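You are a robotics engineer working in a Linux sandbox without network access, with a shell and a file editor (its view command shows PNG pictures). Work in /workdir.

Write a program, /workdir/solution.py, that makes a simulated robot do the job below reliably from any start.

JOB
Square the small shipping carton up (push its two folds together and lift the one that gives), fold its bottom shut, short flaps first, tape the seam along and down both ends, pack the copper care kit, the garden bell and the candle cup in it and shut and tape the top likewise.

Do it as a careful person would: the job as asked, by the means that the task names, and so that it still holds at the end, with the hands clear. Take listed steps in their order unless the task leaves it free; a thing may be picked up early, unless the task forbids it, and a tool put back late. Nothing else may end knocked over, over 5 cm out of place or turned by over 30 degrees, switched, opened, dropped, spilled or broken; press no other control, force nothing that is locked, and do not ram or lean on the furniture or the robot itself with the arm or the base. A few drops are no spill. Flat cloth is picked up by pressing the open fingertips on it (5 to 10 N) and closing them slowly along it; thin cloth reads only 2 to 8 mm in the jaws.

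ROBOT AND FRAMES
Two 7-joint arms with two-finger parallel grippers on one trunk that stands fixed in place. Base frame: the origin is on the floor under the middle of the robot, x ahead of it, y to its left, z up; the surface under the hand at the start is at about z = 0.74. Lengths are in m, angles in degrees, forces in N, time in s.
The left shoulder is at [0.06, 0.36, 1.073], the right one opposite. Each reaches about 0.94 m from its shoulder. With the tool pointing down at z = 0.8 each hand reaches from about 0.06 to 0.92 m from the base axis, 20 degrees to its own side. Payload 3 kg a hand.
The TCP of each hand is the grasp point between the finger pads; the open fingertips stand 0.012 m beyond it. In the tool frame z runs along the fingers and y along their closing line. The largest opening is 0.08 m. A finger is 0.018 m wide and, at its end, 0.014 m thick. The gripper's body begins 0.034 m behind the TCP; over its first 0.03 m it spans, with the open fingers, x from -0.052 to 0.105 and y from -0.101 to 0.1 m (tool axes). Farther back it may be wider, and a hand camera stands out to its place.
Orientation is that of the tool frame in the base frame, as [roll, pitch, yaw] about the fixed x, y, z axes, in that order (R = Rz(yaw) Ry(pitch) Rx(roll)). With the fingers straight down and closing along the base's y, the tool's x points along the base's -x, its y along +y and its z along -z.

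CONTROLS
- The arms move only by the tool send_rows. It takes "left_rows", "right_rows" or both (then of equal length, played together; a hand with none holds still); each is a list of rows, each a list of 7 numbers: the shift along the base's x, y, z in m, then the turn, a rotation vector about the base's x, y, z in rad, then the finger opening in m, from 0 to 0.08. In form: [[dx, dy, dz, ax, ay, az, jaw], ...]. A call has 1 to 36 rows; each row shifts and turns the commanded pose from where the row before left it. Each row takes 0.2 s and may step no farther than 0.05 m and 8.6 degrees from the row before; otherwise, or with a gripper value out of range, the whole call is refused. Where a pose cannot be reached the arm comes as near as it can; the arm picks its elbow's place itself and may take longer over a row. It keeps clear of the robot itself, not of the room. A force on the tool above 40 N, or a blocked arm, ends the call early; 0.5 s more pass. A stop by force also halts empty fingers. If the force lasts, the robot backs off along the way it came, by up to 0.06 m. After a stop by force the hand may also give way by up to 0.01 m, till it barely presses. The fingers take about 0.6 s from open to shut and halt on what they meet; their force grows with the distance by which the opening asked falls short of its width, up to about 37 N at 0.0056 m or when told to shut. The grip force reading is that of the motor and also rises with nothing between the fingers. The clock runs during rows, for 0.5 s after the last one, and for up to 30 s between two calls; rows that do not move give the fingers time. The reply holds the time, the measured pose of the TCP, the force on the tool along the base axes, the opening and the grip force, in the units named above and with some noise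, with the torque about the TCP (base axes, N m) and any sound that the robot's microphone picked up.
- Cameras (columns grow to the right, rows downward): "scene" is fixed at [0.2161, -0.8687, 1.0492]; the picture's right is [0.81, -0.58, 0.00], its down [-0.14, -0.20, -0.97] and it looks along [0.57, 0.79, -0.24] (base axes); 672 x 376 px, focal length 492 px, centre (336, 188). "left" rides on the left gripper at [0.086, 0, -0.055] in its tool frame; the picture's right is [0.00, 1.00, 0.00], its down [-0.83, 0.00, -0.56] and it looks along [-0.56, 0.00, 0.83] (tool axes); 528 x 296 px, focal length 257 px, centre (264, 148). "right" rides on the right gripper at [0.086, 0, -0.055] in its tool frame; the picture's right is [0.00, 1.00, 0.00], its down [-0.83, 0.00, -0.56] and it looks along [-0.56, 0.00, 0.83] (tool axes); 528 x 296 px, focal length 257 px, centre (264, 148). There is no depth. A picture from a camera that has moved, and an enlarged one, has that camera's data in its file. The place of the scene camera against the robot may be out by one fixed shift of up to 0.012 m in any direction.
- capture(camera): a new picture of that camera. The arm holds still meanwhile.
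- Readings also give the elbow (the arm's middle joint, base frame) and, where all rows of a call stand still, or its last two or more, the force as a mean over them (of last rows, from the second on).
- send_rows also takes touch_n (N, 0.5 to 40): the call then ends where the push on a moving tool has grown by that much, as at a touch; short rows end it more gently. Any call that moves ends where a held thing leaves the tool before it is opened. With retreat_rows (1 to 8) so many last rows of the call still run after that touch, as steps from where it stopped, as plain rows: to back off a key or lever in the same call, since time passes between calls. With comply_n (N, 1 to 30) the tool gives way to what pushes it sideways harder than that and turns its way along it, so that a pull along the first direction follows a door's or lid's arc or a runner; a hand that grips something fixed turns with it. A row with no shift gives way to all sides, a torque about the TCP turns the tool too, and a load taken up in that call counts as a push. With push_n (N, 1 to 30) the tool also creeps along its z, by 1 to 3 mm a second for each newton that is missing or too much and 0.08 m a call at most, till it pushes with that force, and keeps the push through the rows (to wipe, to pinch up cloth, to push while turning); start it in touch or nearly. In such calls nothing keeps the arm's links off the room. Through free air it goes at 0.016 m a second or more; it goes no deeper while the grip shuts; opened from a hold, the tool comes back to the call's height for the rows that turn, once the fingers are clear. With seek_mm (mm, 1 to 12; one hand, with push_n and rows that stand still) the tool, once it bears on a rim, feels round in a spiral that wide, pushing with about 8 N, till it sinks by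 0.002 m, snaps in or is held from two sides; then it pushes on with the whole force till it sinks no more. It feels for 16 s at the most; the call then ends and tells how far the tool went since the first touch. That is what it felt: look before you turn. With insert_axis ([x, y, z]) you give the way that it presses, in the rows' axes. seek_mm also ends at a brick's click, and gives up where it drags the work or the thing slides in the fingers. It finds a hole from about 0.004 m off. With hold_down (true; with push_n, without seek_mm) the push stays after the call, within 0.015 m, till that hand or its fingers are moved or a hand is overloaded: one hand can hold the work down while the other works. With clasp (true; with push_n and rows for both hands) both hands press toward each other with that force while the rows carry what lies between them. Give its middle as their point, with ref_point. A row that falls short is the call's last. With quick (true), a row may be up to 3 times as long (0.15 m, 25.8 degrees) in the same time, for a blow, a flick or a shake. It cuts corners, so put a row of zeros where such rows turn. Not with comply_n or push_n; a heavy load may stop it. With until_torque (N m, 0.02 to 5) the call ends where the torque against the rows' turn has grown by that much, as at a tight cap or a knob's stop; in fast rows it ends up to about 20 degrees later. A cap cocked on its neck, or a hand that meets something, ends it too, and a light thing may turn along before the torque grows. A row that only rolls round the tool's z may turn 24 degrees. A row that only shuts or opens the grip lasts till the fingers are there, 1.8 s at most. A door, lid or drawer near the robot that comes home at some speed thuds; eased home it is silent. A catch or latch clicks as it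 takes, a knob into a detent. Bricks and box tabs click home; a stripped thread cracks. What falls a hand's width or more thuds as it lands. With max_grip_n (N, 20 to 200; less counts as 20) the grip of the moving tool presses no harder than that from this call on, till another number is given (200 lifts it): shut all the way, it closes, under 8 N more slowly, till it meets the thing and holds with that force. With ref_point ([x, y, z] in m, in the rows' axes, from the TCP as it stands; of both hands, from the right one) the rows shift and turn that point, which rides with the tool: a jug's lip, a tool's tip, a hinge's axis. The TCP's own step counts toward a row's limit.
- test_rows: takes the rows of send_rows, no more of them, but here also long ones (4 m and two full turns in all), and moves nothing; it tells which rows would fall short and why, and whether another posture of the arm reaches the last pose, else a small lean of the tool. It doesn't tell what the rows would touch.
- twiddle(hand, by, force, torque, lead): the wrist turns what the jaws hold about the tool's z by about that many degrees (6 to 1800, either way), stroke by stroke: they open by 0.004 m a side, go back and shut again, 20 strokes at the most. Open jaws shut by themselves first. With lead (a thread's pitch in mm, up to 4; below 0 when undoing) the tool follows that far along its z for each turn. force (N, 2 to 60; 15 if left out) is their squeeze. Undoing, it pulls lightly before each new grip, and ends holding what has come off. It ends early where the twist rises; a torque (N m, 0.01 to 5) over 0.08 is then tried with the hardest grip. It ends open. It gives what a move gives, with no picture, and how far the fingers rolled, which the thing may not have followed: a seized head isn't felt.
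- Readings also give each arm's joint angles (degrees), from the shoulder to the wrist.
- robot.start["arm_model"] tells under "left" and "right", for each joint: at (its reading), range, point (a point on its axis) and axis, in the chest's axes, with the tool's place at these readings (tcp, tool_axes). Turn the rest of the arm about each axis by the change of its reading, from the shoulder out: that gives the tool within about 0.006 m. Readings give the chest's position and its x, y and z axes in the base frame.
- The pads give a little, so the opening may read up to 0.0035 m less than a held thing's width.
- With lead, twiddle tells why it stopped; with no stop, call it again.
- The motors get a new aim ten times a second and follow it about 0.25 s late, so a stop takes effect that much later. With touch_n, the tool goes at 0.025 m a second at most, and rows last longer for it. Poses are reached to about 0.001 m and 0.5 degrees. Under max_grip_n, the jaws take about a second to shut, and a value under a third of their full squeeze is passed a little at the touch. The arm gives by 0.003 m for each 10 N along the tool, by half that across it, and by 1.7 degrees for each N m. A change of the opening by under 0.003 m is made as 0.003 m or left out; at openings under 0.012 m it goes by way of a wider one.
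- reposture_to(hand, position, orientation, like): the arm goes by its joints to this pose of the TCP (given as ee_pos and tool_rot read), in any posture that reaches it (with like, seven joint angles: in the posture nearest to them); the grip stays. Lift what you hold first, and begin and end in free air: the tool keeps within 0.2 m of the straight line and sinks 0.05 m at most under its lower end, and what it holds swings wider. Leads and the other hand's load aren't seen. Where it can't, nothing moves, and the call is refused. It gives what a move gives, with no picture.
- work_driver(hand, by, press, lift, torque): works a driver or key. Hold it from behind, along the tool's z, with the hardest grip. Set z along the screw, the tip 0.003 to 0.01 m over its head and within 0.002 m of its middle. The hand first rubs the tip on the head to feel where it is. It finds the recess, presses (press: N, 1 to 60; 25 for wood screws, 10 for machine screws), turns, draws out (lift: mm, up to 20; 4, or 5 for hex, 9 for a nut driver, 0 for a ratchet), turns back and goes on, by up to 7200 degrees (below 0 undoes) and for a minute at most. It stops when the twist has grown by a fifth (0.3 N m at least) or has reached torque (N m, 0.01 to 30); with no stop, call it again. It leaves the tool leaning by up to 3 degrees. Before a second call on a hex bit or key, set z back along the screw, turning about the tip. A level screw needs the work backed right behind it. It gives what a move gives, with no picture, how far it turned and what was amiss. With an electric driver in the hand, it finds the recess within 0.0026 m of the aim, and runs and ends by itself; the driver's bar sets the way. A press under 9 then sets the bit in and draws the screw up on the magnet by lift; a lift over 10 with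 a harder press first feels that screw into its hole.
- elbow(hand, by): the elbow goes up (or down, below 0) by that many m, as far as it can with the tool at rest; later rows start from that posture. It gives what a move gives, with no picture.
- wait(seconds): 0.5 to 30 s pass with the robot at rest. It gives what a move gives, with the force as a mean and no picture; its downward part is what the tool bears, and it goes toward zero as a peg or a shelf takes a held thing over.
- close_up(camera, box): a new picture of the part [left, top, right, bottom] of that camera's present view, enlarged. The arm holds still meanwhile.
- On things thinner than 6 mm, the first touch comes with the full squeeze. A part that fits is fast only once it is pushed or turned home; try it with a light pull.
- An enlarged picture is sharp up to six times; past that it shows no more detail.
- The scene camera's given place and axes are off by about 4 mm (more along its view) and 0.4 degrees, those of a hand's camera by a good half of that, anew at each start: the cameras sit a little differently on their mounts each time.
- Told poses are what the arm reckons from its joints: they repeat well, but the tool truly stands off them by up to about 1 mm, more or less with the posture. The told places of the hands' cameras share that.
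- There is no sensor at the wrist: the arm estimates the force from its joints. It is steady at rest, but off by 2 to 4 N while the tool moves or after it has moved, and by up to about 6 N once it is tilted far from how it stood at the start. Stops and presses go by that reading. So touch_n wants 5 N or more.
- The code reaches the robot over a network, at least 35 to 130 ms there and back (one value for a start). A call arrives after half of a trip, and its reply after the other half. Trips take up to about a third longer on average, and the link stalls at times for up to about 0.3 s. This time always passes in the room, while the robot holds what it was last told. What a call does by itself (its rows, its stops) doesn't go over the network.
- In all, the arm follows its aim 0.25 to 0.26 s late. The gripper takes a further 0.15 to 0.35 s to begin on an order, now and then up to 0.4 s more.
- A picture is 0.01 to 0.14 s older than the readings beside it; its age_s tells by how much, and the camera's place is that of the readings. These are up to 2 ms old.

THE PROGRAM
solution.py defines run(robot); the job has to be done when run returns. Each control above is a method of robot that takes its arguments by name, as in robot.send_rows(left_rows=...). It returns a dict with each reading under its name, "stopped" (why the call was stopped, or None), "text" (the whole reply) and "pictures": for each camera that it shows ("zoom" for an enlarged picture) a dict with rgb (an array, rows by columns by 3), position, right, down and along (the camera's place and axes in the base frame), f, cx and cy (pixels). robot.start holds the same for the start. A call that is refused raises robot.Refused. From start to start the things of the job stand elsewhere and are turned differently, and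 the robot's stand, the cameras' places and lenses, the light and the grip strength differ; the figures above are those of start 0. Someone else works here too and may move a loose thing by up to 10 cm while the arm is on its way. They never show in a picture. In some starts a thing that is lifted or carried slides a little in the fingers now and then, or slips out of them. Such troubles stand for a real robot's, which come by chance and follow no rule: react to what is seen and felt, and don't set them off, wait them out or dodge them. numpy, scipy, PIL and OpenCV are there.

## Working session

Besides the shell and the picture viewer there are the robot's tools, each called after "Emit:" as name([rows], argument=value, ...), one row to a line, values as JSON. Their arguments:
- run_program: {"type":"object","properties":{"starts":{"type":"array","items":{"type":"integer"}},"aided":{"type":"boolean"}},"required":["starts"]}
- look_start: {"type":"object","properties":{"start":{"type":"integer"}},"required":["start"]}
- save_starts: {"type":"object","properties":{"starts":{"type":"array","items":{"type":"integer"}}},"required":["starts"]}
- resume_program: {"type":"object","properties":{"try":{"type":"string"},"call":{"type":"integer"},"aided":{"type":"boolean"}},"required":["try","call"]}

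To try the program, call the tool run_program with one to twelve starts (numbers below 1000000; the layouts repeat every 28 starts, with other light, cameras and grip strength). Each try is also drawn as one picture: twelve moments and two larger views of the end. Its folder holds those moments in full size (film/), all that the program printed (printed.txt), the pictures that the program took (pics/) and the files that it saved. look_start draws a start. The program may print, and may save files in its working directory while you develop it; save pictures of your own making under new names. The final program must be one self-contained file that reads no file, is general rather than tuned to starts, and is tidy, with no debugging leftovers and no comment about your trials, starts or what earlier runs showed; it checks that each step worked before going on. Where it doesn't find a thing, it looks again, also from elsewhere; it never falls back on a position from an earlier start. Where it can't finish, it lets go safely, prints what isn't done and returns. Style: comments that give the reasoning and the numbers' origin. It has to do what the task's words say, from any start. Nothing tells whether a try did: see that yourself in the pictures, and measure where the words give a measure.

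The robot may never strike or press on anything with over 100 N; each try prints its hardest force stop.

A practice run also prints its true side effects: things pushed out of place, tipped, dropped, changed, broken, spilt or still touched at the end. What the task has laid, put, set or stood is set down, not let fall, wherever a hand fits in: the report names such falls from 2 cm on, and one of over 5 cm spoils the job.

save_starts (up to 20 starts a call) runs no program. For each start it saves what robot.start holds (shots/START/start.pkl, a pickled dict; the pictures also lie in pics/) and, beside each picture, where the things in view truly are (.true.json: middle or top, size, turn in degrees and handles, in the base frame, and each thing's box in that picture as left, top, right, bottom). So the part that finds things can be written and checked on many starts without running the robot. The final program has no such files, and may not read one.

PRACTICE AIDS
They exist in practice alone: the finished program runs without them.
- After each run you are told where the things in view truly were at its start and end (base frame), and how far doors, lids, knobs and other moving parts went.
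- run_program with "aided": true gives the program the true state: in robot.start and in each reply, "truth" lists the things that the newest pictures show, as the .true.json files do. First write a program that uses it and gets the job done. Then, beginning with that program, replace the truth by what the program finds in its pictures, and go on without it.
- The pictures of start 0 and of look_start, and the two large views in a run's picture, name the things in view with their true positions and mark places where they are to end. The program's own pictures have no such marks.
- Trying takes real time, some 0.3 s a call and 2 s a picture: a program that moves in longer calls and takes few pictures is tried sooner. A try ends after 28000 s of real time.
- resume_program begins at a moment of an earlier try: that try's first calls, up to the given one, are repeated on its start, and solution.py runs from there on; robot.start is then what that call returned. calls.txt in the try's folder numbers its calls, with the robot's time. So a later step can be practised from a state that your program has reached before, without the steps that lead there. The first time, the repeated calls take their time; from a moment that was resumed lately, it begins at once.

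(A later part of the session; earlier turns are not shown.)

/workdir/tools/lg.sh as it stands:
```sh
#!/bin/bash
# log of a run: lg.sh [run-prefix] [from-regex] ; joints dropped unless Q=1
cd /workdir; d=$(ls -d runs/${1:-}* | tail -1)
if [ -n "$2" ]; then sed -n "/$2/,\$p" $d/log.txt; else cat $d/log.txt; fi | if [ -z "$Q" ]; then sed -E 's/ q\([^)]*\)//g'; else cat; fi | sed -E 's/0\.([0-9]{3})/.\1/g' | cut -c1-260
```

```bash
cd /workdir && cat /tmp/t19.txt; for d in runs/069* runs/07[01]*; do grep -E 'tape:' $d/log.txt | awk '{print $3}' | uniq -c | awk '$1>1 && $2 ~ /^tape/ {printf "%s ", $1}'; done; echo; tools/lg.sh | cut -c1-170
```

```text
2 16 kit lb lc there is no way to move the goods aside kit (0.64 0.16) 30 bell (0.59 0.21) 0 cup (0.69 0.26) 0
9 11 kit lb lc DRAG lk 
11 16 kit lb lc there is no way to move the goods aside kit (0.66 0.13) 9 bell (0.61 0.21) 0 cup (0.78 0.19) 0
12 6 bell lc lk there is no way to move the goods aside kit (0.60 0.28) -90 bell (0.91 0.07) -22 cup (0.69 0.20) 0
13 5 bell lb lb lb lb lb lb lb lc  kit (0.73 0.30) -64 bell (0.78 0.20) 24 cup (0.60 0.21) 0
14 11 kit lb lc DRAG lk 
18 11 kit lb lc DRAG DRAG lk  kit (0.60 0.23) 90 bell (0.78 0.24) 0 cup (0.69 0.31) -60
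19 23 kit lc DRAG lk 
Counter({3: 315, 2: 243, 1: 81, 0: 30, 4: 26, 'fail': 3, 8: 1, 5: 1}) 217.52297067642212
2 2 2 2 2 2 2 2 2 2 2 2 2 2 2 2 2 2 2 2 2 2 2 2 2 2 2 2 2 2 2 2 2 2 2 2 2 2 2 2 2 2 4 2 2 2 2 4 2 2 
== 6 tape the bottom (call 142)
145 [255] hold_seam:1709<seal:1682 L p(.609 -.102 1.041) F(1 1 1) T(-0.11 0.25 -0.02) g79.8/0 
   > has_moved False
148 [257] hold_seam:1711<seal:1682 L p(.609 -.102 .958) F(2 -0 7) T(-0.07 -0.05 0.18) g69.7/0 
149 [260] hold_seam:1712<seal:1682 L p(.608 -.103 .944) F(-1 1 17) T(0.23 0.13 0.22) g58.2/0 
   > has_moved False
152 [262] take_gun:1722<seal:1683 R p(.618 -.480 1.165) F(0 0 -1) T(0.08 0.23 0.13) g80.1/0 
   > find_gun (.6170 -.6889) -6.6 met 0.92
154 [265] take_gun:1723<seal:1683 R p(.678 -.696 .869) F(-0 -0 -0) T(-0.20 -0.19 0.02) g50.1/0 
   > find_gun (.6167 -.6889) -6.7 met 0.87 err (0.7 0.4 0.0) 0.3
156 [266] take_gun:1725<seal:1683 R p(.678 -.696 .810) F(0 -1 1) T(0.05 -0.01 -0.02) g50.1/0 
157 [269] take_gun:1726<seal:1683 R p(.678 -.696 .769) F(-1 -1 -0) T(0.01 0.07 0.03) g50.1/0 
158 [270] take_gun:1728<seal:1683 R p(.678 -.696 .769) F(-0 -1 -0) T(0.05 -0.22 0.00) g22.1/20 
   > find_slide (1.2 -0.5 0.2) met 0.96 true (-1.0 0.1 -0.1)
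160 [273] take_gun:1733<seal:1683 R p(.678 -.696 .889) F(0 0 -4) T(-0.06 0.22 -0.01) g22.1/20 
161 [279] come_beside:1041<tape:1765 R p(.843 -.242 1.054) F(-1 2 -6) T(-0.08 0.44 -0.36) g22.1/20 
   > find_slide (-1.1 0.6 7.5) met 0.32 true (-0.5 0.4 7.2)
163 [281] tape_far_wall:1781<tape:1767 R p(.854 -.102 1.054) F(-0 -0 -6) T(0.06 0.39 -0.22) g22.1/20 
   > find_slide (0.1 0.2 7.7) met 0.37 true (0.1 0.3 7.7)
165 [282] tape_far_wall:1784<tape:1767 R p(.848 -.102 1.050) F(3 0 -6) T(-0.01 -0.34 -0.20) g22.7/20 heard: rip
166 [284] tape_far_wall:1789<tape:1767 R p(.844 -.102 1.097) F(2 1 -7) T(0.17 -0.31 -0.47) g23.5/20 
167 [286] tape_far_wall:1791<tape:1767 R p(.834 -.102 1.119) F(-1 0 -7) T(0.26 0.36 -0.35) g22.1/21 
   > find_slide (2.4 -0.4 7.6) met 0.39 true (1.2 -0.1 7.1)
169 [287] tape_seam:1796<tape:1768 R p(.822 -.102 1.119) F(-2 1 -8) T(0.30 0.31 -0.42) g22.1/20 
170 [289] press:1054<tape_seam:1797 R p(.820 -.102 1.114) F(-1 1 -0) T(0.28 0.39 -0.40) g22.1/20 heard: snap, rip
171 [292] tape_seam:1798<tape:1768 R p(.740 -.102 1.114) F(-0 0 1) T(0.30 0.51 -0.35) g22.1/20 heard: rip, rip
172 [293] tape_seam:1801<tape:1768 L p(.579 -.102 .984) F(-1 -0 1) T(-0.01 -0.10 -0.07) g59.6/0 
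173 [297] tape_seam:1802<tape:1768 L p(.707 -.041 .977) F(-2 0 1) T(-0.02 0.04 0.12) g59.6/0 
174 [298] tape_seam:1803<tape:1768 L p(.707 -.042 .950) F(-2 -0 2) T(0.07 0.00 0.25) g59.6/0 
175 [300] tape_seam:1804<tape:1768 L p(.707 -.042 .944) F(-6 1 17) T(-0.04 0.03 0.30) g59.9/0 
   > find_slide (1.6 -0.1 7.4) met 0.37 true (1.5 -0.1 7.7)
177 [305] tape_seam:1807<tape:1768 R p(.613 -.102 1.114) F(0 1 2) T(0.07 0.51 -0.22) g22.1/20 heard: rip, rip, rip
178 [313] tape_near_wall:1812<tape:1769 R p(.433 -.102 1.046) F(-1 1 -5) T(-0.03 0.57 -0.45) g22.1/20 
179 [317] tape_near_wall:1812<tape:1769 R p(.388 -.102 .970) F(-2 2 -6) T(0.05 0.38 -0.55) g22.1/20 
   > find_slide (4.2 -0.9 7.5) met 0.41 true (1.0 -0.1 7.1)
181 [318] tape_near_wall:1814<tape:1769 R p(.399 -.101 .970) F(-8 3 -6) T(0.09 0.86 -0.63) g23.2/20 heard: rip
182 [320] tape_near_wall:1815<tape:1769 R p(.400 -.101 .940) F(-7 3 -5) T(0.12 0.93 -0.68) g23.5/19 heard: rip
183 [326] tape_near_wall:1817<tape:1769 R p(.489 -.102 1.178) F(-1 1 -6) T(0.04 0.31 -0.27) g22.1/20 heard: snap
184 [326] tape:1773<seal:1684 L p(.707 .008 .993) F(-2 -0 -1) T(-0.04 -0.08 0.12) g59.6/0 
185 [329] rest:1181<tape:1774 L p(.536 .071 1.201) F(-1 1 1) T(-0.14 -0.01 0.10) g79.5/0 
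186 [332] rest:1184<tape:1774 L p(.536 .071 1.201) F(-1 0 1) T(-0.12 0.04 0.11) g79.5/0 
   > find_slide (2.0 -0.4 6.0) met 0.55 true (1.7 -0.4 6.3)
188 [334] put_gun_back:1744<seal:1685 R p(.551 -.400 1.149) F(-2 1 -7) T(0.04 0.40 -0.55) g22.1/20 
189 [338] put_gun_back:1746<seal:1685 R p(.677 -.695 .920) F(0 -1 -5) T(0.06 0.30 0.03) g22.1/20 
190 [340] set_down:1320<put_gun_back:1747 R p(.676 -.696 .794) F(-1 -0 -3) T(-0.13 0.03 -0.03) g22.1/20 
191 [342] set_down:1321<put_gun_back:1747 R p(.676 -.696 .771) F(-1 -1 -1) T(-0.11 -0.33 0.09) g22.1/20 
192 [344] set_down:1322<put_gun_back:1747 R p(.676 -.696 .770) F(-1 -1 -0) T(0.03 -0.13 0.05) g50.1/0 
193 [345] put_gun_back:1748<seal:1685 R p(.676 -.696 .919) F(0 -0 -0) T(-0.02 0.08 0.03) g50.1/0 
194 [348] put_gun_back:1749<seal:1685 R p(.619 -.480 1.165) F(-1 -1 -1) T(0.05 -0.04 -0.05) g80.1/0 
   > find_gun (.6158 -.6889) -7.0 met 0.92 err (0.8 -0.9 0.0) -0.0
196 [350] rest:1181<seal:1686 L p(.536 .072 1.201) F(-1 0 0) T(-0.14 -0.06 0.16) g79.5/0 R p(.536 -.272 1.202) F(-0 -2 -0) T(0.07 -0.10 0.06) g80.1/0 
197 [352] rest:1184<seal:1686 R p(.536 -.272 1.202) F(-1 -2 -1) T(0.21 0.06 0.14) g80.1/0 
   > find_box inverted (.6862 -.0964) yaw 0.5 shear 2.7 flaps (102 98 89 93) met 0.92 err (0.9 -0.7) -0.5 true shear 2.6 flaps (95 95 90 90) tilt 90
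200 [354] is_sealed:1697<seal:1688 L p(.462 -.072 1.130) F(-0 0 1) T(-0.07 0.09 0.12) g79.5/0 
   > is_taped True
202 [357] rest:1181<is_sealed:1699 L p(.536 .072 1.201) F(-1 1 1) T(-0.21 -0.01 0.02) g79.5/0 
203 [361] is_sealed:1697<seal:1688 R p(.816 -.115 1.016) F(-0 -0 0) T(-0.03 -0.02 -0.07) g80.1/0 
   > is_taped False
205 [366] rest:1181<is_sealed:1699 R p(.535 -.272 1.201) F(-0 -0 -1) T(0.09 -0.07 0.09) g80.1/0 
!! recover <run_path>.Trouble: the strip does not reach from wall to wall
206 [367] back_off:1168<recover:1142 R p(.534 -.274 1.201) F(0 -0 -1) T(0.05 0.03 0.08) g80.1/0 
207 [368] back_off:1168<recover:1142 L p(.535 .073 1.201) F(0 -0 -0) T(-0.15 0.13 0.03) g79.5/0 
208 [369] rest:1181<recover:1142 L p(.536 .072 1.201) F(0 -0 -0) T(-0.17 0.21 -0.01) g79.5/0 
209 [370] rest:1181<recover:1142 R p(.536 -.272 1.201) F(-0 -0 -1) T(-0.08 -0.10 -0.12) g80.1/0 
   > find_box inverted (.6860 -.0963) yaw 0.5 shear 2.5 flaps (104 98 88 95) met 0.91 err (0.7 -0.6) -0.5 true shear 2.6 flaps (95 95 90 90) tilt 90
214 [373] is_sealed:1697<seal:1674 L p(.463 -.072 1.130) F(0 0 -0) T(-0.11 0.13 0.22) g79.5/0 
   > is_taped True
216 [376] rest:1181<is_sealed:1699 L p(.535 .072 1.201) F(-1 -0 0) T(-0.03 0.06 0.05) g79.5/0 
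217 [380] is_sealed:1697<seal:1674 R p(.816 -.115 1.017) F(-2 -2 0) T(0.06 -0.12 -0.06) g80.1/0 
   > is_taped False
219 [385] rest:1181<is_sealed:1699 R p(.536 -.272 1.201) F(-2 -1 -0) T(0.03 -0.10 0.12) g80.1/0 
220 [387] hold_seam:1709<seal:1682 L p(.608 -.097 1.042) F(0 -0 1) T(-0.19 0.07 0.04) g79.5/0 
   > has_moved False
223 [390] hold_seam:1711<seal:1682 L p(.608 -.098 .954) F(0 0 2) T(0.12 0.21 0.02) g69.7/0 
224 [392] hold_seam:1712<seal:1682 L p(.608 -.098 .944) F(-2 1 19) T(0.14 0.26 0.20) g59.4/0 
   > has_moved False
227 [395] take_gun:1722<seal:1683 R p(.619 -.480 1.165) F(-1 -1 -0) T(0.24 -0.14 0.12) g80.1/0 
   > find_gun (.6160 -.6888) -7.1 met 0.92
229 [398] take_gun:1723<seal:1683 R p(.677 -.696 .869) F(-0 -1 0) T(-0.07 -0.01 0.08) g50.1/0 
   > find_gun (.6155 -.6887) -7.2 met 0.84 err (0.5 -1.0 0.0) -0.2
231 [399] take_gun:1725<seal:1683 R p(.677 -.697 .809) F(-1 -0 1) T(-0.19 -0.10 0.09) g50.1/0 
232 [401] take_gun:1726<seal:1683 R p(.677 -.696 .769) F(-1 -1 0) T(0.16 -0.17 0.10) g50.1/0 
233 [403] take_gun:1728<seal:1683 R p(.677 -.696 .769) F(-1 -1 0) T(0.25 -0.02 0.14) g22.1/20 
   > find_slide (1.3 -0.9 0.2) met 0.98 true (-0.9 -0.2 -0.2)
235 [406] take_gun:1733<seal:1683 R p(.677 -.697 .870) F(-1 -2 -1) T(0.23 -0.11 -0.04) g0.0/15 stopped in row 9 (right hand): the held thing left the tool; the commanded 
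!! recover <run_path>.Trouble: stopped in row 9 (right hand): the held thing left the tool; the commanded pose is now the measured one
236 [408] back_off:1166<recover:1142 R p(.677 -.697 .870) F(-1 -2 -1) T(0.23 -0.10 -0.05) g50.1/0 
237 [410] back_off:1168<recover:1142 R p(.673 -.696 1.060) F(-1 -1 -1) T(0.14 -0.21 -0.01) g50.1/0 
238 [412] back_off:1168<recover:1142 L p(.595 -.100 1.069) F(0 1 0) T(-0.21 -0.10 -0.11) g59.6/0 
239 [415] rest:1181<recover:1142 L p(.535 .070 1.212) F(-2 -0 0) T(-0.04 -0.21 -0.07) g79.5/0 
240 [418] rest:1181<recover:1142 R p(.536 -.272 1.200) F(-1 -2 -1) T(0.26 -0.03 -0.11) g80.1/0 
   > find_box inverted (.6856 -.0972) yaw 0.5 shear 2.7 flaps (104 98 88 92) met 0.92 err (0.4 -0.5) -0.5 true shear 2.6 flaps (95 95 90 90) tilt 90
245 [421] is_sealed:1697<seal:1674 L p(.463 -.073 1.129) F(-1 1 0) T(-0.08 0.04 0.04) g79.5/0 
   > is_taped True
247 [424] rest:1181<is_sealed:1699 L p(.535 .072 1.201) F(1 -0 1) T(0.00 0.23 -0.05) g79.5/0 
248 [428] is_sealed:1697<seal:1674 R p(.816 -.117 1.017) F(-0 -1 -1) T(0.20 -0.13 0.11) g80.1/0 
   > is_taped False
250 [433] rest:1181<is_sealed:1699 R p(.536 -.272 1.201) F(-0 -2 0) T(-0.04 0.07 -0.01) g80.1/0 
251 [435] hold_seam:1709<seal:1682 L p(.607 -.099 1.041) F(0 0 1) T(-0.08 0.17 0.04) g79.5/0 
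   > has_moved False
254 [438] hold_seam:1711<seal:1682 L p(.608 -.098 .953) F(-0 -1 2) T(0.04 0.14 0.03) g69.7/0 
255 [440] hold_seam:1712<seal:1682 L p(.607 -.099 .944) F(-2 1 17) T(0.20 0.04 0.22) g59.9/0 
   > has_moved False
258 [443] take_gun:1722<seal:1683 R p(.619 -.480 1.165) F(-0 -2 -0) T(0.28 -0.11 0.05) g80.1/0 
   > find_gun (.6022 -.6604) -29.6 met 0.91
260 [446] take_gun:1723<seal:1683 R p(.655 -.691 .869) F(-1 -2 1) T(0.18 -0.07 0.05) g50.1/0 
   > find_gun (.6017 -.6603) -29.6 met 0.86 err (-0.6 -0.9 0.0) -0.6
262 [447] take_gun:1725<seal:1683 R p(.656 -.691 .809) F(-1 -1 0) T(0.04 -0.18 0.21) g50.1/0 
263 [450] take_gun:1726<seal:1683 R p(.656 -.690 .768) F(-1 -0 1) T(-0.01 -0.09 -0.02) g50.1/0 
264 [451] take_gun:1728<seal:1683 R p(.656 -.691 .768) F(-0 0 0) T(-0.04 -0.16 -0.12) g22.1/20 
   > find_slide (2.7 -0.1 0.4) met 0.95 true (0.2 0.7 -0.1)
266 [454] take_gun:1733<seal:1683 R p(.656 -.690 .888) F(-1 0 -4) T(-0.11 0.10 0.02) g22.1/20 
267 [460] come_beside:1041<tape:1765 R p(.843 -.236 1.053) F(-2 2 -6) T(0.10 0.39 -0.49) g22.1/20 
   > find_slide (0.2 0.3 8.2) met 0.31 true (0.7 -0.1 8.0)
269 [462] tape_far_wall:1781<tape:1767 R p(.852 -.096 1.054) F(-1 1 -7) T(0.10 0.42 -0.36) g22.1/20 
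   > find_slide (0.2 -0.0 7.8) met 0.32 true (1.4 -0.8 8.6)
271 [463] tape_far_wall:1784<tape:1767 R p(.848 -.096 1.051) F(3 1 -5) T(0.06 -0.35 -0.43) g22.7/20 heard: rip
272 [466] tape_far_wall:1789<tape:1767 R p(.842 -.097 1.097) F(3 1 -6) T(0.15 -0.23 -0.36) g23.8/20 heard: rip
273 [467] tape_far_wall:1791<tape:1767 R p(.832 -.096 1.120) F(-1 1 -5) T(0.04 0.32 -0.35) g22.1/21 
   > find_slide (2.5 0.4 7.6) met 0.39 true (3.0 -0.1 8.0)
275 [468] tape_seam:1796<tape:1768 R p(.821 -.096 1.120) F(-1 1 -5) T(0.02 0.35 -0.41) g22.1/20 
276 [470] press:1054<tape_seam:1797 R p(.819 -.096 1.115) F(-1 1 4) T(-0.11 0.50 -0.32) g22.1/20 heard: rip
277 [473] tape_seam:1798<tape:1768 R p(.739 -.097 1.115) F(-1 -0 5) T(0.03 0.52 -0.48) g22.1/20 heard: rip, rip
278 [474] tape_seam:1801<tape:1768 L p(.577 -.097 .982) F(-0 0 0) T(-0.04 0.03 -0.04) g59.6/0 
279 [478] tape_seam:1802<tape:1768 L p(.705 -.036 .976) F(-2 1 0) T(0.10 -0.07 0.11) g59.6/0 
280 [479] tape_seam:1803<tape:1768 L p(.705 -.036 .949) F(-3 -1 0) T(0.14 -0.08 0.36) g59.6/0 
281 [481] tape_seam:1804<tape:1768 L p(.705 -.036 .943) F(-5 1 18) T(0.15 0.07 0.37) g59.4/0 
   > find_slide (2.7 -0.0 7.7) met 0.37 true (2.6 -0.1 7.9)
283 [486] tape_seam:1807<tape:1768 R p(.612 -.100 1.115) F(-0 1 3) T(0.07 0.32 -0.28) g22.1/20 heard: rip, rip, rip
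284 [494] tape_near_wall:1812<tape:1769 R p(.431 -.102 1.047) F(-2 0 -5) T(0.13 0.43 -0.37) g22.1/20 
285 [498] tape_near_wall:1812<tape:1769 R p(.387 -.102 .971) F(-1 0 -4) T(-0.04 0.72 -0.55) g22.1/19 
   > find_slide (4.7 -0.4 7.5) met 0.39 true (2.2 -0.5 7.7)
287 [500] tape_near_wall:1814<tape:1769 R p(.397 -.101 .970) F(-8 1 -4) T(-0.20 0.88 -0.54) g23.0/20 heard: rip
288 [501] tape_near_wall:1815<tape:1769 R p(.399 -.102 .939) F(-9 1 -4) T(-0.01 0.88 -0.68) g23.5/20 heard: rip
289 [507] tape_near_wall:1817<tape:1769 R p(.487 -.101 1.177) F(-2 1 -6) T(0.05 0.30 -0.43) g22.1/20 heard: snap
290 [508] tape:1773<seal:1684 L p(.705 .014 .994) F(-1 0 -0) T(-0.03 -0.19 0.01) g59.6/0 
291 [512] rest:1181<tape:1774 L p(.536 .071 1.202) F(-0 0 0) T(-0.02 0.06 -0.01) g79.5/0 
292 [515] rest:1184<tape:1774 L p(.536 .071 1.202) F(0 1 0) T(-0.23 0.16 -0.06) g79.5/0 
   > find_slide (3.8 -0.4 6.5) met 0.58 true (2.9 0.0 6.2)
294 [518] put_gun_back:1744<seal:1685 R p(.551 -.402 1.149) F(-1 0 -6) T(0.06 0.46 -0.28) g22.1/20 
295 [522] put_gun_back:1746<seal:1685 R p(.674 -.696 .919) F(-0 -1 -3) T(0.00 0.23 0.04) g22.1/20 
296 [524] set_down:1320<put_gun_back:1747 R p(.673 -.696 .795) F(-1 -1 -4) T(-0.20 0.26 0.02) g22.1/20 
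297 [526] set_down:1321<put_gun_back:1747 R p(.673 -.696 .771) F(-1 -1 -2) T(-0.14 -0.20 0.24) g22.1/20 
298 [527] set_down:1322<put_gun_back:1747 R p(.673 -.696 .770) F(-1 -0 -0) T(0.15 -0.13 0.12) g50.1/0 
299 [529] put_gun_back:1748<seal:1685 R p(.673 -.696 .920) F(-2 -1 0) T(0.11 -0.19 0.06) g50.1/0 
300 [532] put_gun_back:1749<seal:1685 R p(.619 -.480 1.166) F(-0 -2 0) T(0.18 -0.01 0.09) g80.1/0 
   > find_gun (.6140 -.6886) -7.4 met 0.91 err (-0.0 -1.0 0.0) -0.4
302 [534] rest:1181<seal:1686 L p(.536 .071 1.200) F(-1 -0 0) T(0.02 0.04 0.13) g79.5/0 R p(.535 -.272 1.201) F(-2 -2 1) T(0.21 -0.22 0.12) g80.1/0 
   > find_box inverted (.6864 -.0936) yaw 1.3 shear 2.6 flaps (106 98 89 94) met 0.89 err (0.8 -0.3) 0.3 true shear 2.6 flaps (94 95 90 90) tilt 90
305 [537] is_sealed:1697<seal:1688 L p(.464 -.070 1.130) F(-1 -0 1) T(0.00 0.01 0.10) g79.5/0 
   > is_taped True
307 [540] rest:1181<is_sealed:1699 L p(.535 .072 1.201) F(-1 1 1) T(-0.14 -0.02 -0.03) g79.5/0 
308 [544] is_sealed:1697<seal:1688 R p(.817 -.110 1.016) F(-1 -1 0) T(-0.01 -0.09 -0.07) g80.1/0 
   > is_taped False
310 [549] rest:1181<is_sealed:1699 R p(.535 -.272 1.200) F(-0 -1 0) T(0.04 0.08 0.14) g80.1/0 
!! recover <run_path>.Trouble: the strip does not reach from wall to wall
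311 [550] back_off:1168<recover:1142 R p(.533 -.273 1.201) F(-0 -1 1) T(0.03 -0.07 0.01) g80.1/0 
312 [550] back_off:1168<recover:1142 L p(.535 .074 1.201) F(-1 -1 -0) T(0.04 -0.13 0.05) g79.5/0 
313 [552] rest:1181<recover:1142 L p(.536 .072 1.201) F(-2 0 0) T(-0.07 -0.07 0.07) g79.5/0 
314 [553] rest:1181<recover:1142 R p(.536 -.272 1.202) F(-1 -2 1) T(-0.08 0.01 0.03) g80.1/0 
   > find_box inverted (.6866 -.0936) yaw 1.3 shear 2.6 flaps (106 98 89 98) met 0.90 err (1.0 -0.2) 0.3 true shear 2.6 flaps (94 95 90 90) tilt 90
319 [556] is_sealed:1697<seal:1674 L p(.463 -.070 1.129) F(0 -1 -0) T(0.16 0.12 0.14) g79.5/0 
   > is_taped True
321 [558] rest:1181<is_sealed:1699 L p(.536 .072 1.201) F(-1 0 -1) T(0.02 0.00 -0.10) g79.5/0 
322 [563] is_sealed:1697<seal:1674 R p(.818 -.110 1.017) F(-1 -2 2) T(-0.04 -0.05 -0.06) g80.1/0 
   > is_taped False
324 [568] rest:1181<is_sealed:1699 R p(.535 -.271 1.201) F(-1 -0 -0) T(-0.02 0.08 0.05) g80.1/0 
325 [568] rest:1184<is_sealed:1699 R p(.536 -.271 1.201) F(-1 -1 0) T(0.15 -0.24 0.11) g80.1/0 
326 [571] hold_seam:1709<seal:1682 L p(.608 -.096 1.041) F(0 1 1) T(-0.02 0.15 -0.01) g79.5/0 
   > has_moved False
329 [574] hold_seam:1711<seal:1682 L p(.608 -.095 .954) F(-1 -0 2) T(-0.06 0.12 0.05) g69.7/0 
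330 [576] hold_seam:1712<seal:1682 L p(.608 -.096 .944) F(-1 0 15) T(0.05 0.17 0.18) g59.6/0 
   > has_moved False
333 [579] take_gun:1722<seal:1683 R p(.618 -.480 1.165) F(-2 -1 1) T(0.16 -0.13 -0.03) g80.1/0 
   > find_gun (.6143 -.6884) -7.4 met 0.91
335 [581] take_gun:1723<seal:1683 R p(.676 -.697 .869) F(-0 -2 1) T(-0.06 -0.03 0.03) g50.1/0 
   > find_gun (.6138 -.6886) -7.5 met 0.86 err (-0.3 -1.1 0.0) -0.5
337 [583] take_gun:1725<seal:1683 R p(.676 -.697 .810) F(0 -1 1) T(0.14 -0.05 -0.10) g50.1/0 
338 [585] take_gun:1726<seal:1683 R p(.676 -.697 .769) F(-0 -0 0) T(-0.19 -0.13 0.01) g50.1/0 
339 [587] take_gun:1728<seal:1683 R p(.675 -.697 .769) F(0 1 0) T(-0.15 -0.01 0.15) g22.1/20 
   > find_slide (1.5 -0.7 0.2) met 0.97 true (0.3 -0.4 0.0)
341 [589] take_gun:1733<seal:1683 R p(.675 -.697 .889) F(-1 -0 -4) T(-0.08 0.05 0.03) g22.1/20 
342 [596] come_beside:1041<tape:1765 R p(.843 -.230 1.054) F(-3 0 -6) T(0.15 0.30 -0.48) g22.1/20 
   > find_slide (-0.2 -0.1 7.9) met 0.36 true (-0.2 -0.6 8.3)
344 [598] tape_far_wall:1781<tape:1767 R p(.853 -.091 1.054) F(-3 -1 -6) T(0.17 0.30 -0.41) g22.1/20 
   > find_slide (-0.0 -0.3 7.9) met 0.38 true (0.2 -0.7 7.7)
346 [599] tape_far_wall:1784<tape:1767 R p(.848 -.091 1.051) F(2 1 -6) T(0.28 -0.32 -0.50) g22.7/19 
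347 [600] tape_far_wall:1781<tape:1767 R p(.853 -.090 1.054) F(-2 -1 -6) T(0.11 0.32 -0.51) g22.1/20 
   > find_slide (0.6 -0.7 7.6) met 0.42 true (1.2 -1.3 8.0)
349 [601] tape_far_wall:1784<tape:1767 R p(.848 -.091 1.051) F(1 -0 -6) T(0.23 -0.22 -0.53) g22.7/20 heard: rip
350 [603] tape_far_wall:1789<tape:1767 R p(.843 -.091 1.096) F(1 -1 -7) T(0.30 -0.37 -0.48) g23.5/20 
351 [605] tape_far_wall:1791<tape:1767 R p(.833 -.091 1.119) F(-2 0 -6) T(0.20 0.21 -0.33) g22.1/20 heard: rip
   > find_slide (3.4 -1.0 7.5) met 0.47 true (3.4 -1.2 7.2)
353 [606] tape_seam:1796<tape:1768 R p(.822 -.091 1.120) F(-1 -1 -6) T(0.21 0.34 -0.54) g22.1/20 
354 [607] press:1054<tape_seam:1797 R p(.819 -.091 1.116) F(-1 -1 3) T(0.03 0.34 -0.31) g22.1/20 
355 [611] tape_seam:1798<tape:1768 R p(.740 -.092 1.116) F(-1 0 2) T(0.28 0.21 -0.38) g22.1/20 heard: rip, rip
356 [612] tape_seam:1801<tape:1768 L p(.578 -.095 .983) F(0 -1 1) T(0.09 0.05 0.05) g59.6/0 
357 [616] tape_seam:1802<tape:1768 L p(.706 -.032 .977) F(-2 -0 0) T(-0.14 -0.03 0.06) g59.6/0 
358 [617] tape_seam:1803<tape:1768 L p(.705 -.033 .950) F(-1 0 2) T(0.02 0.05 0.07) g59.6/0 
359 [619] tape_seam:1804<tape:1768 L p(.705 -.033 .944) F(-3 1 18) T(0.00 0.16 0.13) g59.6/0 
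   > find_slide (2.0 -0.4 7.1) met 0.48 true (3.3 -1.2 7.6)
361 [624] tape_seam:1807<tape:1768 R p(.612 -.094 1.116) F(-1 0 4) T(0.25 0.49 -0.40) g22.1/21 heard: rip, rip, rip, rip
362 [632] tape_near_wall:1812<tape:1769 R p(.432 -.098 1.047) F(-2 0 -5) T(-0.04 0.49 -0.35) g22.1/20 
363 [635] tape_near_wall:1812<tape:1769 R p(.387 -.100 .971) F(-2 1 -4) T(-0.20 0.53 -0.55) g22.1/20 
   > find_slide (0.4 0.1 6.3) met 0.39 true (3.0 -1.0 6.8)
365 [637] tape_near_wall:1814<tape:1769 R p(.398 -.099 .970) F(-8 1 -4) T(-0.18 0.81 -0.55) g23.5/20 heard: rip
366 [639] tape_near_wall:1815<tape:1769 R p(.400 -.099 .940) F(-8 1 -3) T(-0.20 0.86 -0.61) g23.8/20 heard: rip
367 [644] tape_near_wall:1817<tape:1769 R p(.488 -.097 1.178) F(-3 -0 -5) T(-0.05 0.30 -0.35) g22.1/20 heard: snap
368 [645] tape:1773<seal:1684 L p(.705 .017 .994) F(-2 -0 -0) T(-0.02 -0.10 0.14) g59.6/0 
369 [648] rest:1181<tape:1774 L p(.536 .072 1.202) F(-0 0 1) T(-0.09 0.10 -0.05) g79.5/0 
370 [651] rest:1184<tape:1774 L p(.536 .072 1.202) F(-0 0 0) T(-0.21 -0.01 -0.10) g79.5/0 
   > find_slide (3.5 -1.0 5.2) met 0.65 true (2.8 -0.7 5.2)
372 [654] put_gun_back:1744<seal:1685 R p(.550 -.400 1.149) F(-2 -1 -5) T(-0.08 0.49 -0.21) g22.1/20 
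373 [658] put_gun_back:1746<seal:1685 R p(.672 -.695 .920) F(-1 -1 -3) T(-0.01 0.29 0.03) g22.1/20 
374 [660] set_down:1320<put_gun_back:1747 R p(.672 -.696 .793) F(-0 -1 -4) T(0.06 0.30 -0.06) g22.1/20 
375 [662] set_down:1321<put_gun_back:1747 R p(.671 -.696 .771) F(-1 -1 -1) T(-0.07 -0.17 0.07) g22.1/20 
376 [664] set_down:1322<put_gun_back:1747 R p(.672 -.696 .769) F(0 -1 1) T(0.15 0.11 0.00) g50.1/0 
377 [665] put_gun_back:1748<seal:1685 R p(.672 -.695 .919) F(-1 -1 2) T(0.07 -0.09 0.05) g50.1/0 
378 [668] put_gun_back:1749<seal:1685 R p(.619 -.480 1.165) F(-2 -2 0) T(0.05 -0.28 -0.03) g80.1/0 
   > find_gun (.6129 -.6897) -7.2 met 0.93 err (-0.1 -0.9 0.0) -0.2
380 [670] rest:1181<seal:1686 L p(.536 .072 1.202) F(-0 0 1) T(-0.14 0.09 0.06) g79.5/0 R p(.535 -.272 1.201) F(-1 -1 1) T(0.16 0.00 -0.11) g80.1/0 
381 [672] rest:1184<seal:1686 R p(.536 -.272 1.202) F(-0 -1 1) T(0.06 -0.30 0.10) g80.1/0 
   > find_box inverted (.6861 -.0887) yaw 1.9 shear 2.7 flaps (108 98 88 90) met 0.89 err (0.6 -0.7) -0.1 true shear 2.6 flaps (94 95 90 90) tilt 90
384 [674] is_sealed:1697<seal:1688 L p(.463 -.067 1.129) F(-0 0 0) T(-0.08 0.10 0.09) g79.5/0 
   > is_taped True
386 [677] rest:1181<is_sealed:1699 L p(.536 .071 1.202) F(0 0 0) T(-0.08 0.15 0.01) g79.5/0 
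387 [681] is_sealed:1697<seal:1688 R p(.817 -.104 1.016) F(-1 -1 0) T(0.03 -0.10 -0.07) g80.1/0 
   > is_taped False
389 [686] rest:1181<is_sealed:1699 R p(.535 -.272 1.201) F(-2 -2 -0) T(0.20 -0.21 0.09) g80.1/0 
!! recover <run_path>.Trouble: the strip does not reach from wall to wall
390 [687] back_off:1168<recover:1142 R p(.534 -.273 1.202) F(-2 -1 -0) T(0.10 -0.33 -0.05) g80.1/0 
391 [688] back_off:1168<recover:1142 L p(.534 .074 1.201) F(-1 1 1) T(-0.11 0.07 -0.01) g79.5/0 
392 [689] rest:1181<recover:1142 L p(.536 .072 1.201) F(-2 1 1) T(-0.10 0.06 0.03) g79.5/0 
393 [690] rest:1181<recover:1142 R p(.536 -.272 1.201) F(-2 -1 -1) T(0.08 -0.19 -0.01) g80.1/0 
   > find_box inverted (.6862 -.0886) yaw 1.8 shear 2.6 flaps (108 98 87 94) met 0.90 err (0.7 -0.6) -0.2 true shear 2.6 flaps (94 95 90 90) tilt 90
398 [693] is_sealed:1697<seal:1674 L p(.462 -.066 1.129) F(-1 -0 -0) T(-0.03 0.09 0.19) g79.5/0 
   > is_taped True
400 [696] rest:1181<is_sealed:1699 L p(.536 .072 1.202) F(-1 -1 0) T(0.01 0.07 0.06) g79.5/0 
401 [700] is_sealed:1697<seal:1674 R p(.816 -.105 1.016) F(-1 -1 0) T(-0.09 -0.09 -0.04) g80.1/0 
   > is_taped False
403 [704] rest:1181<is_sealed:1699 R p(.536 -.271 1.201) F(-1 -2 -0) T(0.23 -0.04 0.07) g80.1/0 
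404 [707] hold_seam:1709<seal:1682 L p(.608 -.091 1.042) F(0 0 0) T(-0.17 0.06 0.07) g79.5/0 
   > has_moved False
407 [710] hold_seam:1711<seal:1682 L p(.608 -.091 .953) F(-1 0 1) T(-0.01 0.00 0.04) g69.7/0 
408 [713] hold_seam:1712<seal:1682 L p(.608 -.093 .943) F(-2 1 20) T(0.07 0.26 0.10) g59.4/0 
   > has_moved False
411 [716] take_gun:1722<seal:1683 R p(.618 -.480 1.165) F(-0 0 -1) T(-0.11 -0.06 0.08) g80.1/0 
   > find_gun (.6131 -.6898) -7.3 met 0.92
413 [718] take_gun:1723<seal:1683 R p(.676 -.698 .869) F(0 -1 0) T(0.18 -0.06 0.18) g50.1/0 
   > find_gun (.6131 -.6899) -7.3 met 0.86 err (0.0 -1.2 0.0) -0.3
415 [720] take_gun:1725<seal:1683 R p(.674 -.698 .809) F(-1 -0 1) T(0.06 -0.01 -0.10) g50.1/0 
416 [722] take_gun:1726<seal:1683 R p(.675 -.697 .768) F(-1 -1 0) T(0.04 -0.14 0.01) g50.1/0 
417 [724] take_gun:1728<seal:1683 R p(.675 -.698 .769) F(-0 -0 2) T(-0.14 -0.15 0.02) g22.1/20 
   > find_slide (1.5 -0.6 0.7) met 0.96 true (-0.3 -0.1 0.4)
419 [726] take_gun:1733<seal:1683 R p(.674 -.697 .888) F(-2 -1 -4) T(0.04 0.16 0.19) g22.1/20 
420 [732] come_beside:1041<tape:1765 R p(.843 -.224 1.053) F(-2 2 -5) T(0.09 0.32 -0.38) g22.1/20 
   > find_slide (-0.5 0.1 8.0) met 0.31 true (0.1 -0.7 8.5)
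422 [735] tape_far_wall:1781<tape:1767 R p(.852 -.083 1.055) F(-1 -0 -6) T(0.08 0.26 -0.36) g22.1/20 
   > find_slide (-0.3 -0.1 8.3) met 0.35 true (0.2 -0.7 8.3)
424 [736] tape_far_wall:1784<tape:1767 R p(.847 -.085 1.051) F(2 0 -6) T(-0.08 -0.24 -0.41) g22.7/19 
425 [737] tape_far_wall:1781<tape:1767 R p(.852 -.083 1.054) F(-2 1 -5) T(0.08 0.41 -0.34) g22.1/20 
   > find_slide (1.4 0.0 8.1) met 0.36 true (1.0 -0.2 8.4)
427 [738] tape_far_wall:1784<tape:1767 R p(.847 -.084 1.051) F(3 1 -6) T(0.06 -0.35 -0.15) g23.0/20 heard: rip
428 [740] tape_far_wall:1789<tape:1767 R p(.842 -.085 1.097) F(2 1 -6) T(0.06 -0.17 -0.39) g23.8/20 
429 [742] tape_far_wall:1791<tape:1767 R p(.833 -.083 1.120) F(-1 0 -6) T(0.06 0.29 -0.24) g22.1/20 heard: snap, rip
   > find_slide (3.9 -1.2 7.6) met 0.41 true (3.3 -0.7 7.4)
431 [743] tape_seam:1796<tape:1768 R p(.821 -.084 1.120) F(-2 1 -6) T(0.02 0.36 -0.38) g22.1/20 
432 [744] press:1054<tape_seam:1797 R p(.818 -.084 1.116) F(-1 1 3) T(0.18 0.29 -0.44) g22.1/20 
433 [748] tape_seam:1798<tape:1768 R p(.739 -.087 1.116) F(0 1 4) T(0.17 0.38 -0.52) g22.1/20 heard: rip, rip, rip
434 [749] tape_seam:1801<tape:1768 L p(.578 -.091 .982) F(0 0 0) T(-0.08 0.01 0.03) g59.6/0 
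435 [753] tape_seam:1802<tape:1768 L p(.704 -.027 .976) F(-1 -0 -0) T(-0.05 0.10 0.13) g59.6/0 
436 [754] tape_seam:1803<tape:1768 L p(.704 -.028 .949) F(-1 0 1) T(0.02 -0.03 0.46) g59.6/0 
437 [756] tape_seam:1804<tape:1768 L p(.704 -.027 .944) F(-5 1 19) T(0.01 0.17 0.39) g59.6/0 
   > find_slide (3.0 -0.4 7.6) met 0.43 true (2.9 -0.9 7.7)
439 [761] tape_seam:1807<tape:1768 R p(.611 -.091 1.116) F(0 0 3) T(0.27 0.43 -0.23) g22.1/20 heard: rip, rip, rip
440 [769] tape_near_wall:1812<tape:1769 R p(.431 -.098 1.047) F(-1 -0 -5) T(-0.02 0.55 -0.39) g22.1/20 
441 [772] tape_near_wall:1812<tape:1769 R p(.386 -.099 .971) F(-3 2 -4) T(-0.18 0.60 -0.44) g22.1/20 
   > find_slide (2.4 0.1 6.9) met 0.39 true (2.8 -1.0 7.1)
443 [774] tape_near_wall:1814<tape:1769 R p(.396 -.098 .970) F(-10 1 -4) T(-0.08 0.88 -0.72) g22.7/20 heard: rip
444 [776] tape_near_wall:1815<tape:1769 R p(.398 -.098 .940) F(-9 1 -4) T(-0.04 0.90 -0.61) g23.2/20 heard: rip
445 [781] tape_near_wall:1817<tape:1769 R p(.488 -.095 1.177) F(-2 0 -7) T(0.08 0.15 -0.45) g22.1/20 heard: snap
446 [782] tape:1773<seal:1684 L p(.704 .023 .993) F(-2 1 0) T(-0.13 -0.15 0.19) g59.6/0 
447 [785] rest:1181<tape:1774 L p(.536 .072 1.201) F(-1 -0 -0) T(-0.05 0.02 0.00) g79.5/0 
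448 [788] rest:1184<tape:1774 L p(.536 .071 1.201) F(0 -0 -0) T(0.02 0.04 0.00) g79.5/0 
   > find_slide (3.9 -0.9 6.5) met 0.56 true (3.4 -1.0 6.3)
450 [791] put_gun_back:1744<seal:1685 R p(.550 -.400 1.149) F(-2 0 -6) T(0.20 0.30 -0.35) g22.1/20 
451 [795] put_gun_back:1746<seal:1685 R p(.670 -.697 .920) F(-1 -2 -4) T(0.15 0.03 0.04) g22.1/20 
452 [797] set_down:1320<put_gun_back:1747 R p(.670 -.697 .794) F(-1 -1 -5) T(-0.04 0.15 0.18) g22.1/20 
453 [799] set_down:1321<put_gun_back:1747 R p(.670 -.698 .770) F(-1 -0 -2) T(-0.32 -0.22 0.03) g22.1/20 
454 [800] set_down:1322<put_gun_back:1747 R p(.670 -.697 .770) F(-1 -0 -0) T(0.08 -0.04 0.04) g50.1/0 
455 [802] put_gun_back:1748<seal:1685 R p(.669 -.697 .920) F(-2 -2 1) T(-0.03 -0.09 0.06) g50.1/0 
456 [805] put_gun_back:1749<seal:1685 R p(.618 -.480 1.165) F(-2 -1 1) T(0.13 -0.22 0.03) g80.1/0 
   > find_gun (.6117 -.6906) -7.4 met 0.91 err (0.7 -1.1 0.0) -0.4
458 [808] rest:1181<seal:1686 L p(.536 .072 1.201) F(-0 0 0) T(-0.10 0.01 0.08) g79.5/0 R p(.536 -.271 1.201) F(-1 -1 -0) T(0.03 -0.17 0.02) g80.1/0 
459 [809] rest:1184<seal:1686 R p(.536 -.272 1.201) F(-2 -1 0) T(0.06 -0.25 0.18) g80.1/0 
   > find_box inverted (.6859 -.0828) yaw 2.5 shear 2.7 flaps (109 98 88 92) met 0.89 err (0.9 -0.8) -0.5 true shear 2.6 flaps (94 95 90 90) tilt 90
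462 [812] is_sealed:1697<seal:1688 L p(.463 -.061 1.129) F(-1 0 0) T(-0.02 0.04 0.08) g79.5/0 
   > is_taped True
464 [814] rest:1181<is_sealed:1699 L p(.536 .071 1.201) F(-0 1 -0) T(-0.13 0.11 0.05) g79.5/0 
465 [819] is_sealed:1697<seal:1688 R p(.816 -.098 1.017) F(-1 -2 0) T(0.13 -0.22 0.18) g80.1/0 
   > is_taped False
467 [824] rest:1181<is_sealed:1699 R p(.536 -.271 1.202) F(-1 -2 -1) T(0.13 -0.24 0.05) g80.1/0 
!! recover <run_path>.Trouble: the strip does not reach from wall to wall
468 [825] back_off:1168<recover:1142 R p(.535 -.273 1.202) F(-1 -2 -1) T(0.14 -0.14 0.12) g80.1/0 
469 [826] back_off:1168<recover:1142 L p(.535 .073 1.201) F(-0 1 0) T(-0.07 0.04 0.22) g79.5/0 
470 [828] rest:1181<recover:1142 L p(.536 .072 1.201) F(-0 1 0) T(-0.21 0.08 0.19) g79.5/0 
471 [829] rest:1181<recover:1142 R p(.536 -.272 1.202) F(-1 -2 -1) T(0.24 -0.12 0.18) g80.1/0 
Traceback (most recent call last):
  File "solution.py", line 1948, in run
    if not job.attempt(name, step): raise RuntimeError('gave up')
                                    ^^^^^^^^^^^^^^^^^^^^^^^^^^^^^
RuntimeError: gave up
```

```bash
cd /workdir; ls; wc -l src/*.py; cat src/e_1b_roller.py
```

```text
__pycache__
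ex
pics
runs
shots
solution.py
src
src_071
src_truth
start0
tools
v
vis
   81 src/a_head.py
  174 src/b_arms.py
  137 src/c_things.py
  195 src/d_1_views.py
  296 src/d_2_eyes.py
  122 src/dev.py
  132 src/e_1_plan.py
   65 src/e_1b_roller.py
  748 src/e_2_job.py
 1950 total


# ---------------------------------------------------------------------------------------
# Guiding the tape gun
# ---------------------------------------------------------------------------------------
class Roller:
    """Moves the gun in the right hand by its roller. A place is (along, up, nose): the
    roller's axle over the seam, in the box's directions and from the top of the shut
    flaps, with the gun pointing down but its nose `nose` degrees ahead of its handle."""

    def __init__(self, arms, eyes, box):
        self.arms, self.eyes, self.box = arms, eyes, box
        self.slide = np.zeros(3)
        self.sunk = 0.0                      # how much shorter the gun has felt than it is
        self.place = 0.134, -0.051           # 8 mm off the far wall, at the strip's foot

    def pose(self, along, up, nose=0.0):
        box, grip = self.box, slid_grip(self.slide)
        forward = sin(nose) * box.along - cos(nose) * EZ
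        R = np.column_stack([forward, np.cross(-box.across, forward), -box.across])
        return Pose(box.point(along, 0, BOARD + up) + self.sunk * forward + R @ (grip.p - ROLLER_AT), R @ grip.R)

    def come_beside(self):
        """Over the far wall the arm would be stretched too far, so the gun comes from the side."""
        p, R, _ = self.pose(*self.place)
        self.arms.fly(right=[Pose(vec(0.68, -0.42, 1.08)), Pose(vec(0.74, -0.33, 1.1), R), Pose(p - vec(0.01, 0.14, 0))])
        self.follow_slide()

    def roll(self, *places, speed=0.03):
        """Returns what was heard on the way."""
        self.arms.heard, self.place = "", places[-1]
        self.arms.move(right=[self.pose(*place) for place in places], speed=speed, turn=20)
        return self.arms.heard

    def press(self, place, newtons):
        """Set the roller on the flaps, which with the arm give by 0.4 mm for each newton."""
        free = self.arms.force("right")[2]
        for _ in range(4):
            self.roll(place, speed=0.015)
            missing = newtons - (self.arms.force("right")[2] - free)
            if abs(missing) < 3:
                return
            self.sunk += missing / 2500
        raise Trouble("the roller does not bear on the flaps as it should")

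    def follow_slide(self):
        """Look whether the gun has slid in the jaws, and allow for it from now on: 4 degrees
        would put the tape 12 mm off the seam. Changes within the camera's error are left out.
        Returns whether there was a change."""
        seen = self.eyes.find_slide()
        if (np.abs(seen) > (0.015, 0.012, 11)).any():
            raise Trouble("the gun has slid too far in the fingers")
        changed = np.abs(seen - self.slide) > (0.005, 0.0025, 1.3)
        if changed[0]:
            self.sunk = 0.0
        # A shift across the handle and a turn look much alike, so they go together.
        self.slide = np.where([changed[0], changed[1:].any(), changed[1:].any()], seen, self.slide)
        return changed.any()

    def leave(self):
        """Off the box and away to the right, which cuts the tape while the box is still held."""
        along, up = self.place[:2]
        away = 0.03 * EZ if abs(along) < 0.11 and up > 0 else 0.02 * np.sign(along) * self.box.along
        p = self.arms.pose("right").p
        self.arms.move(right=[Pose(p + away), Pose(p + away - vec(0.02, 0.17, 0))], speed=0.08)
```

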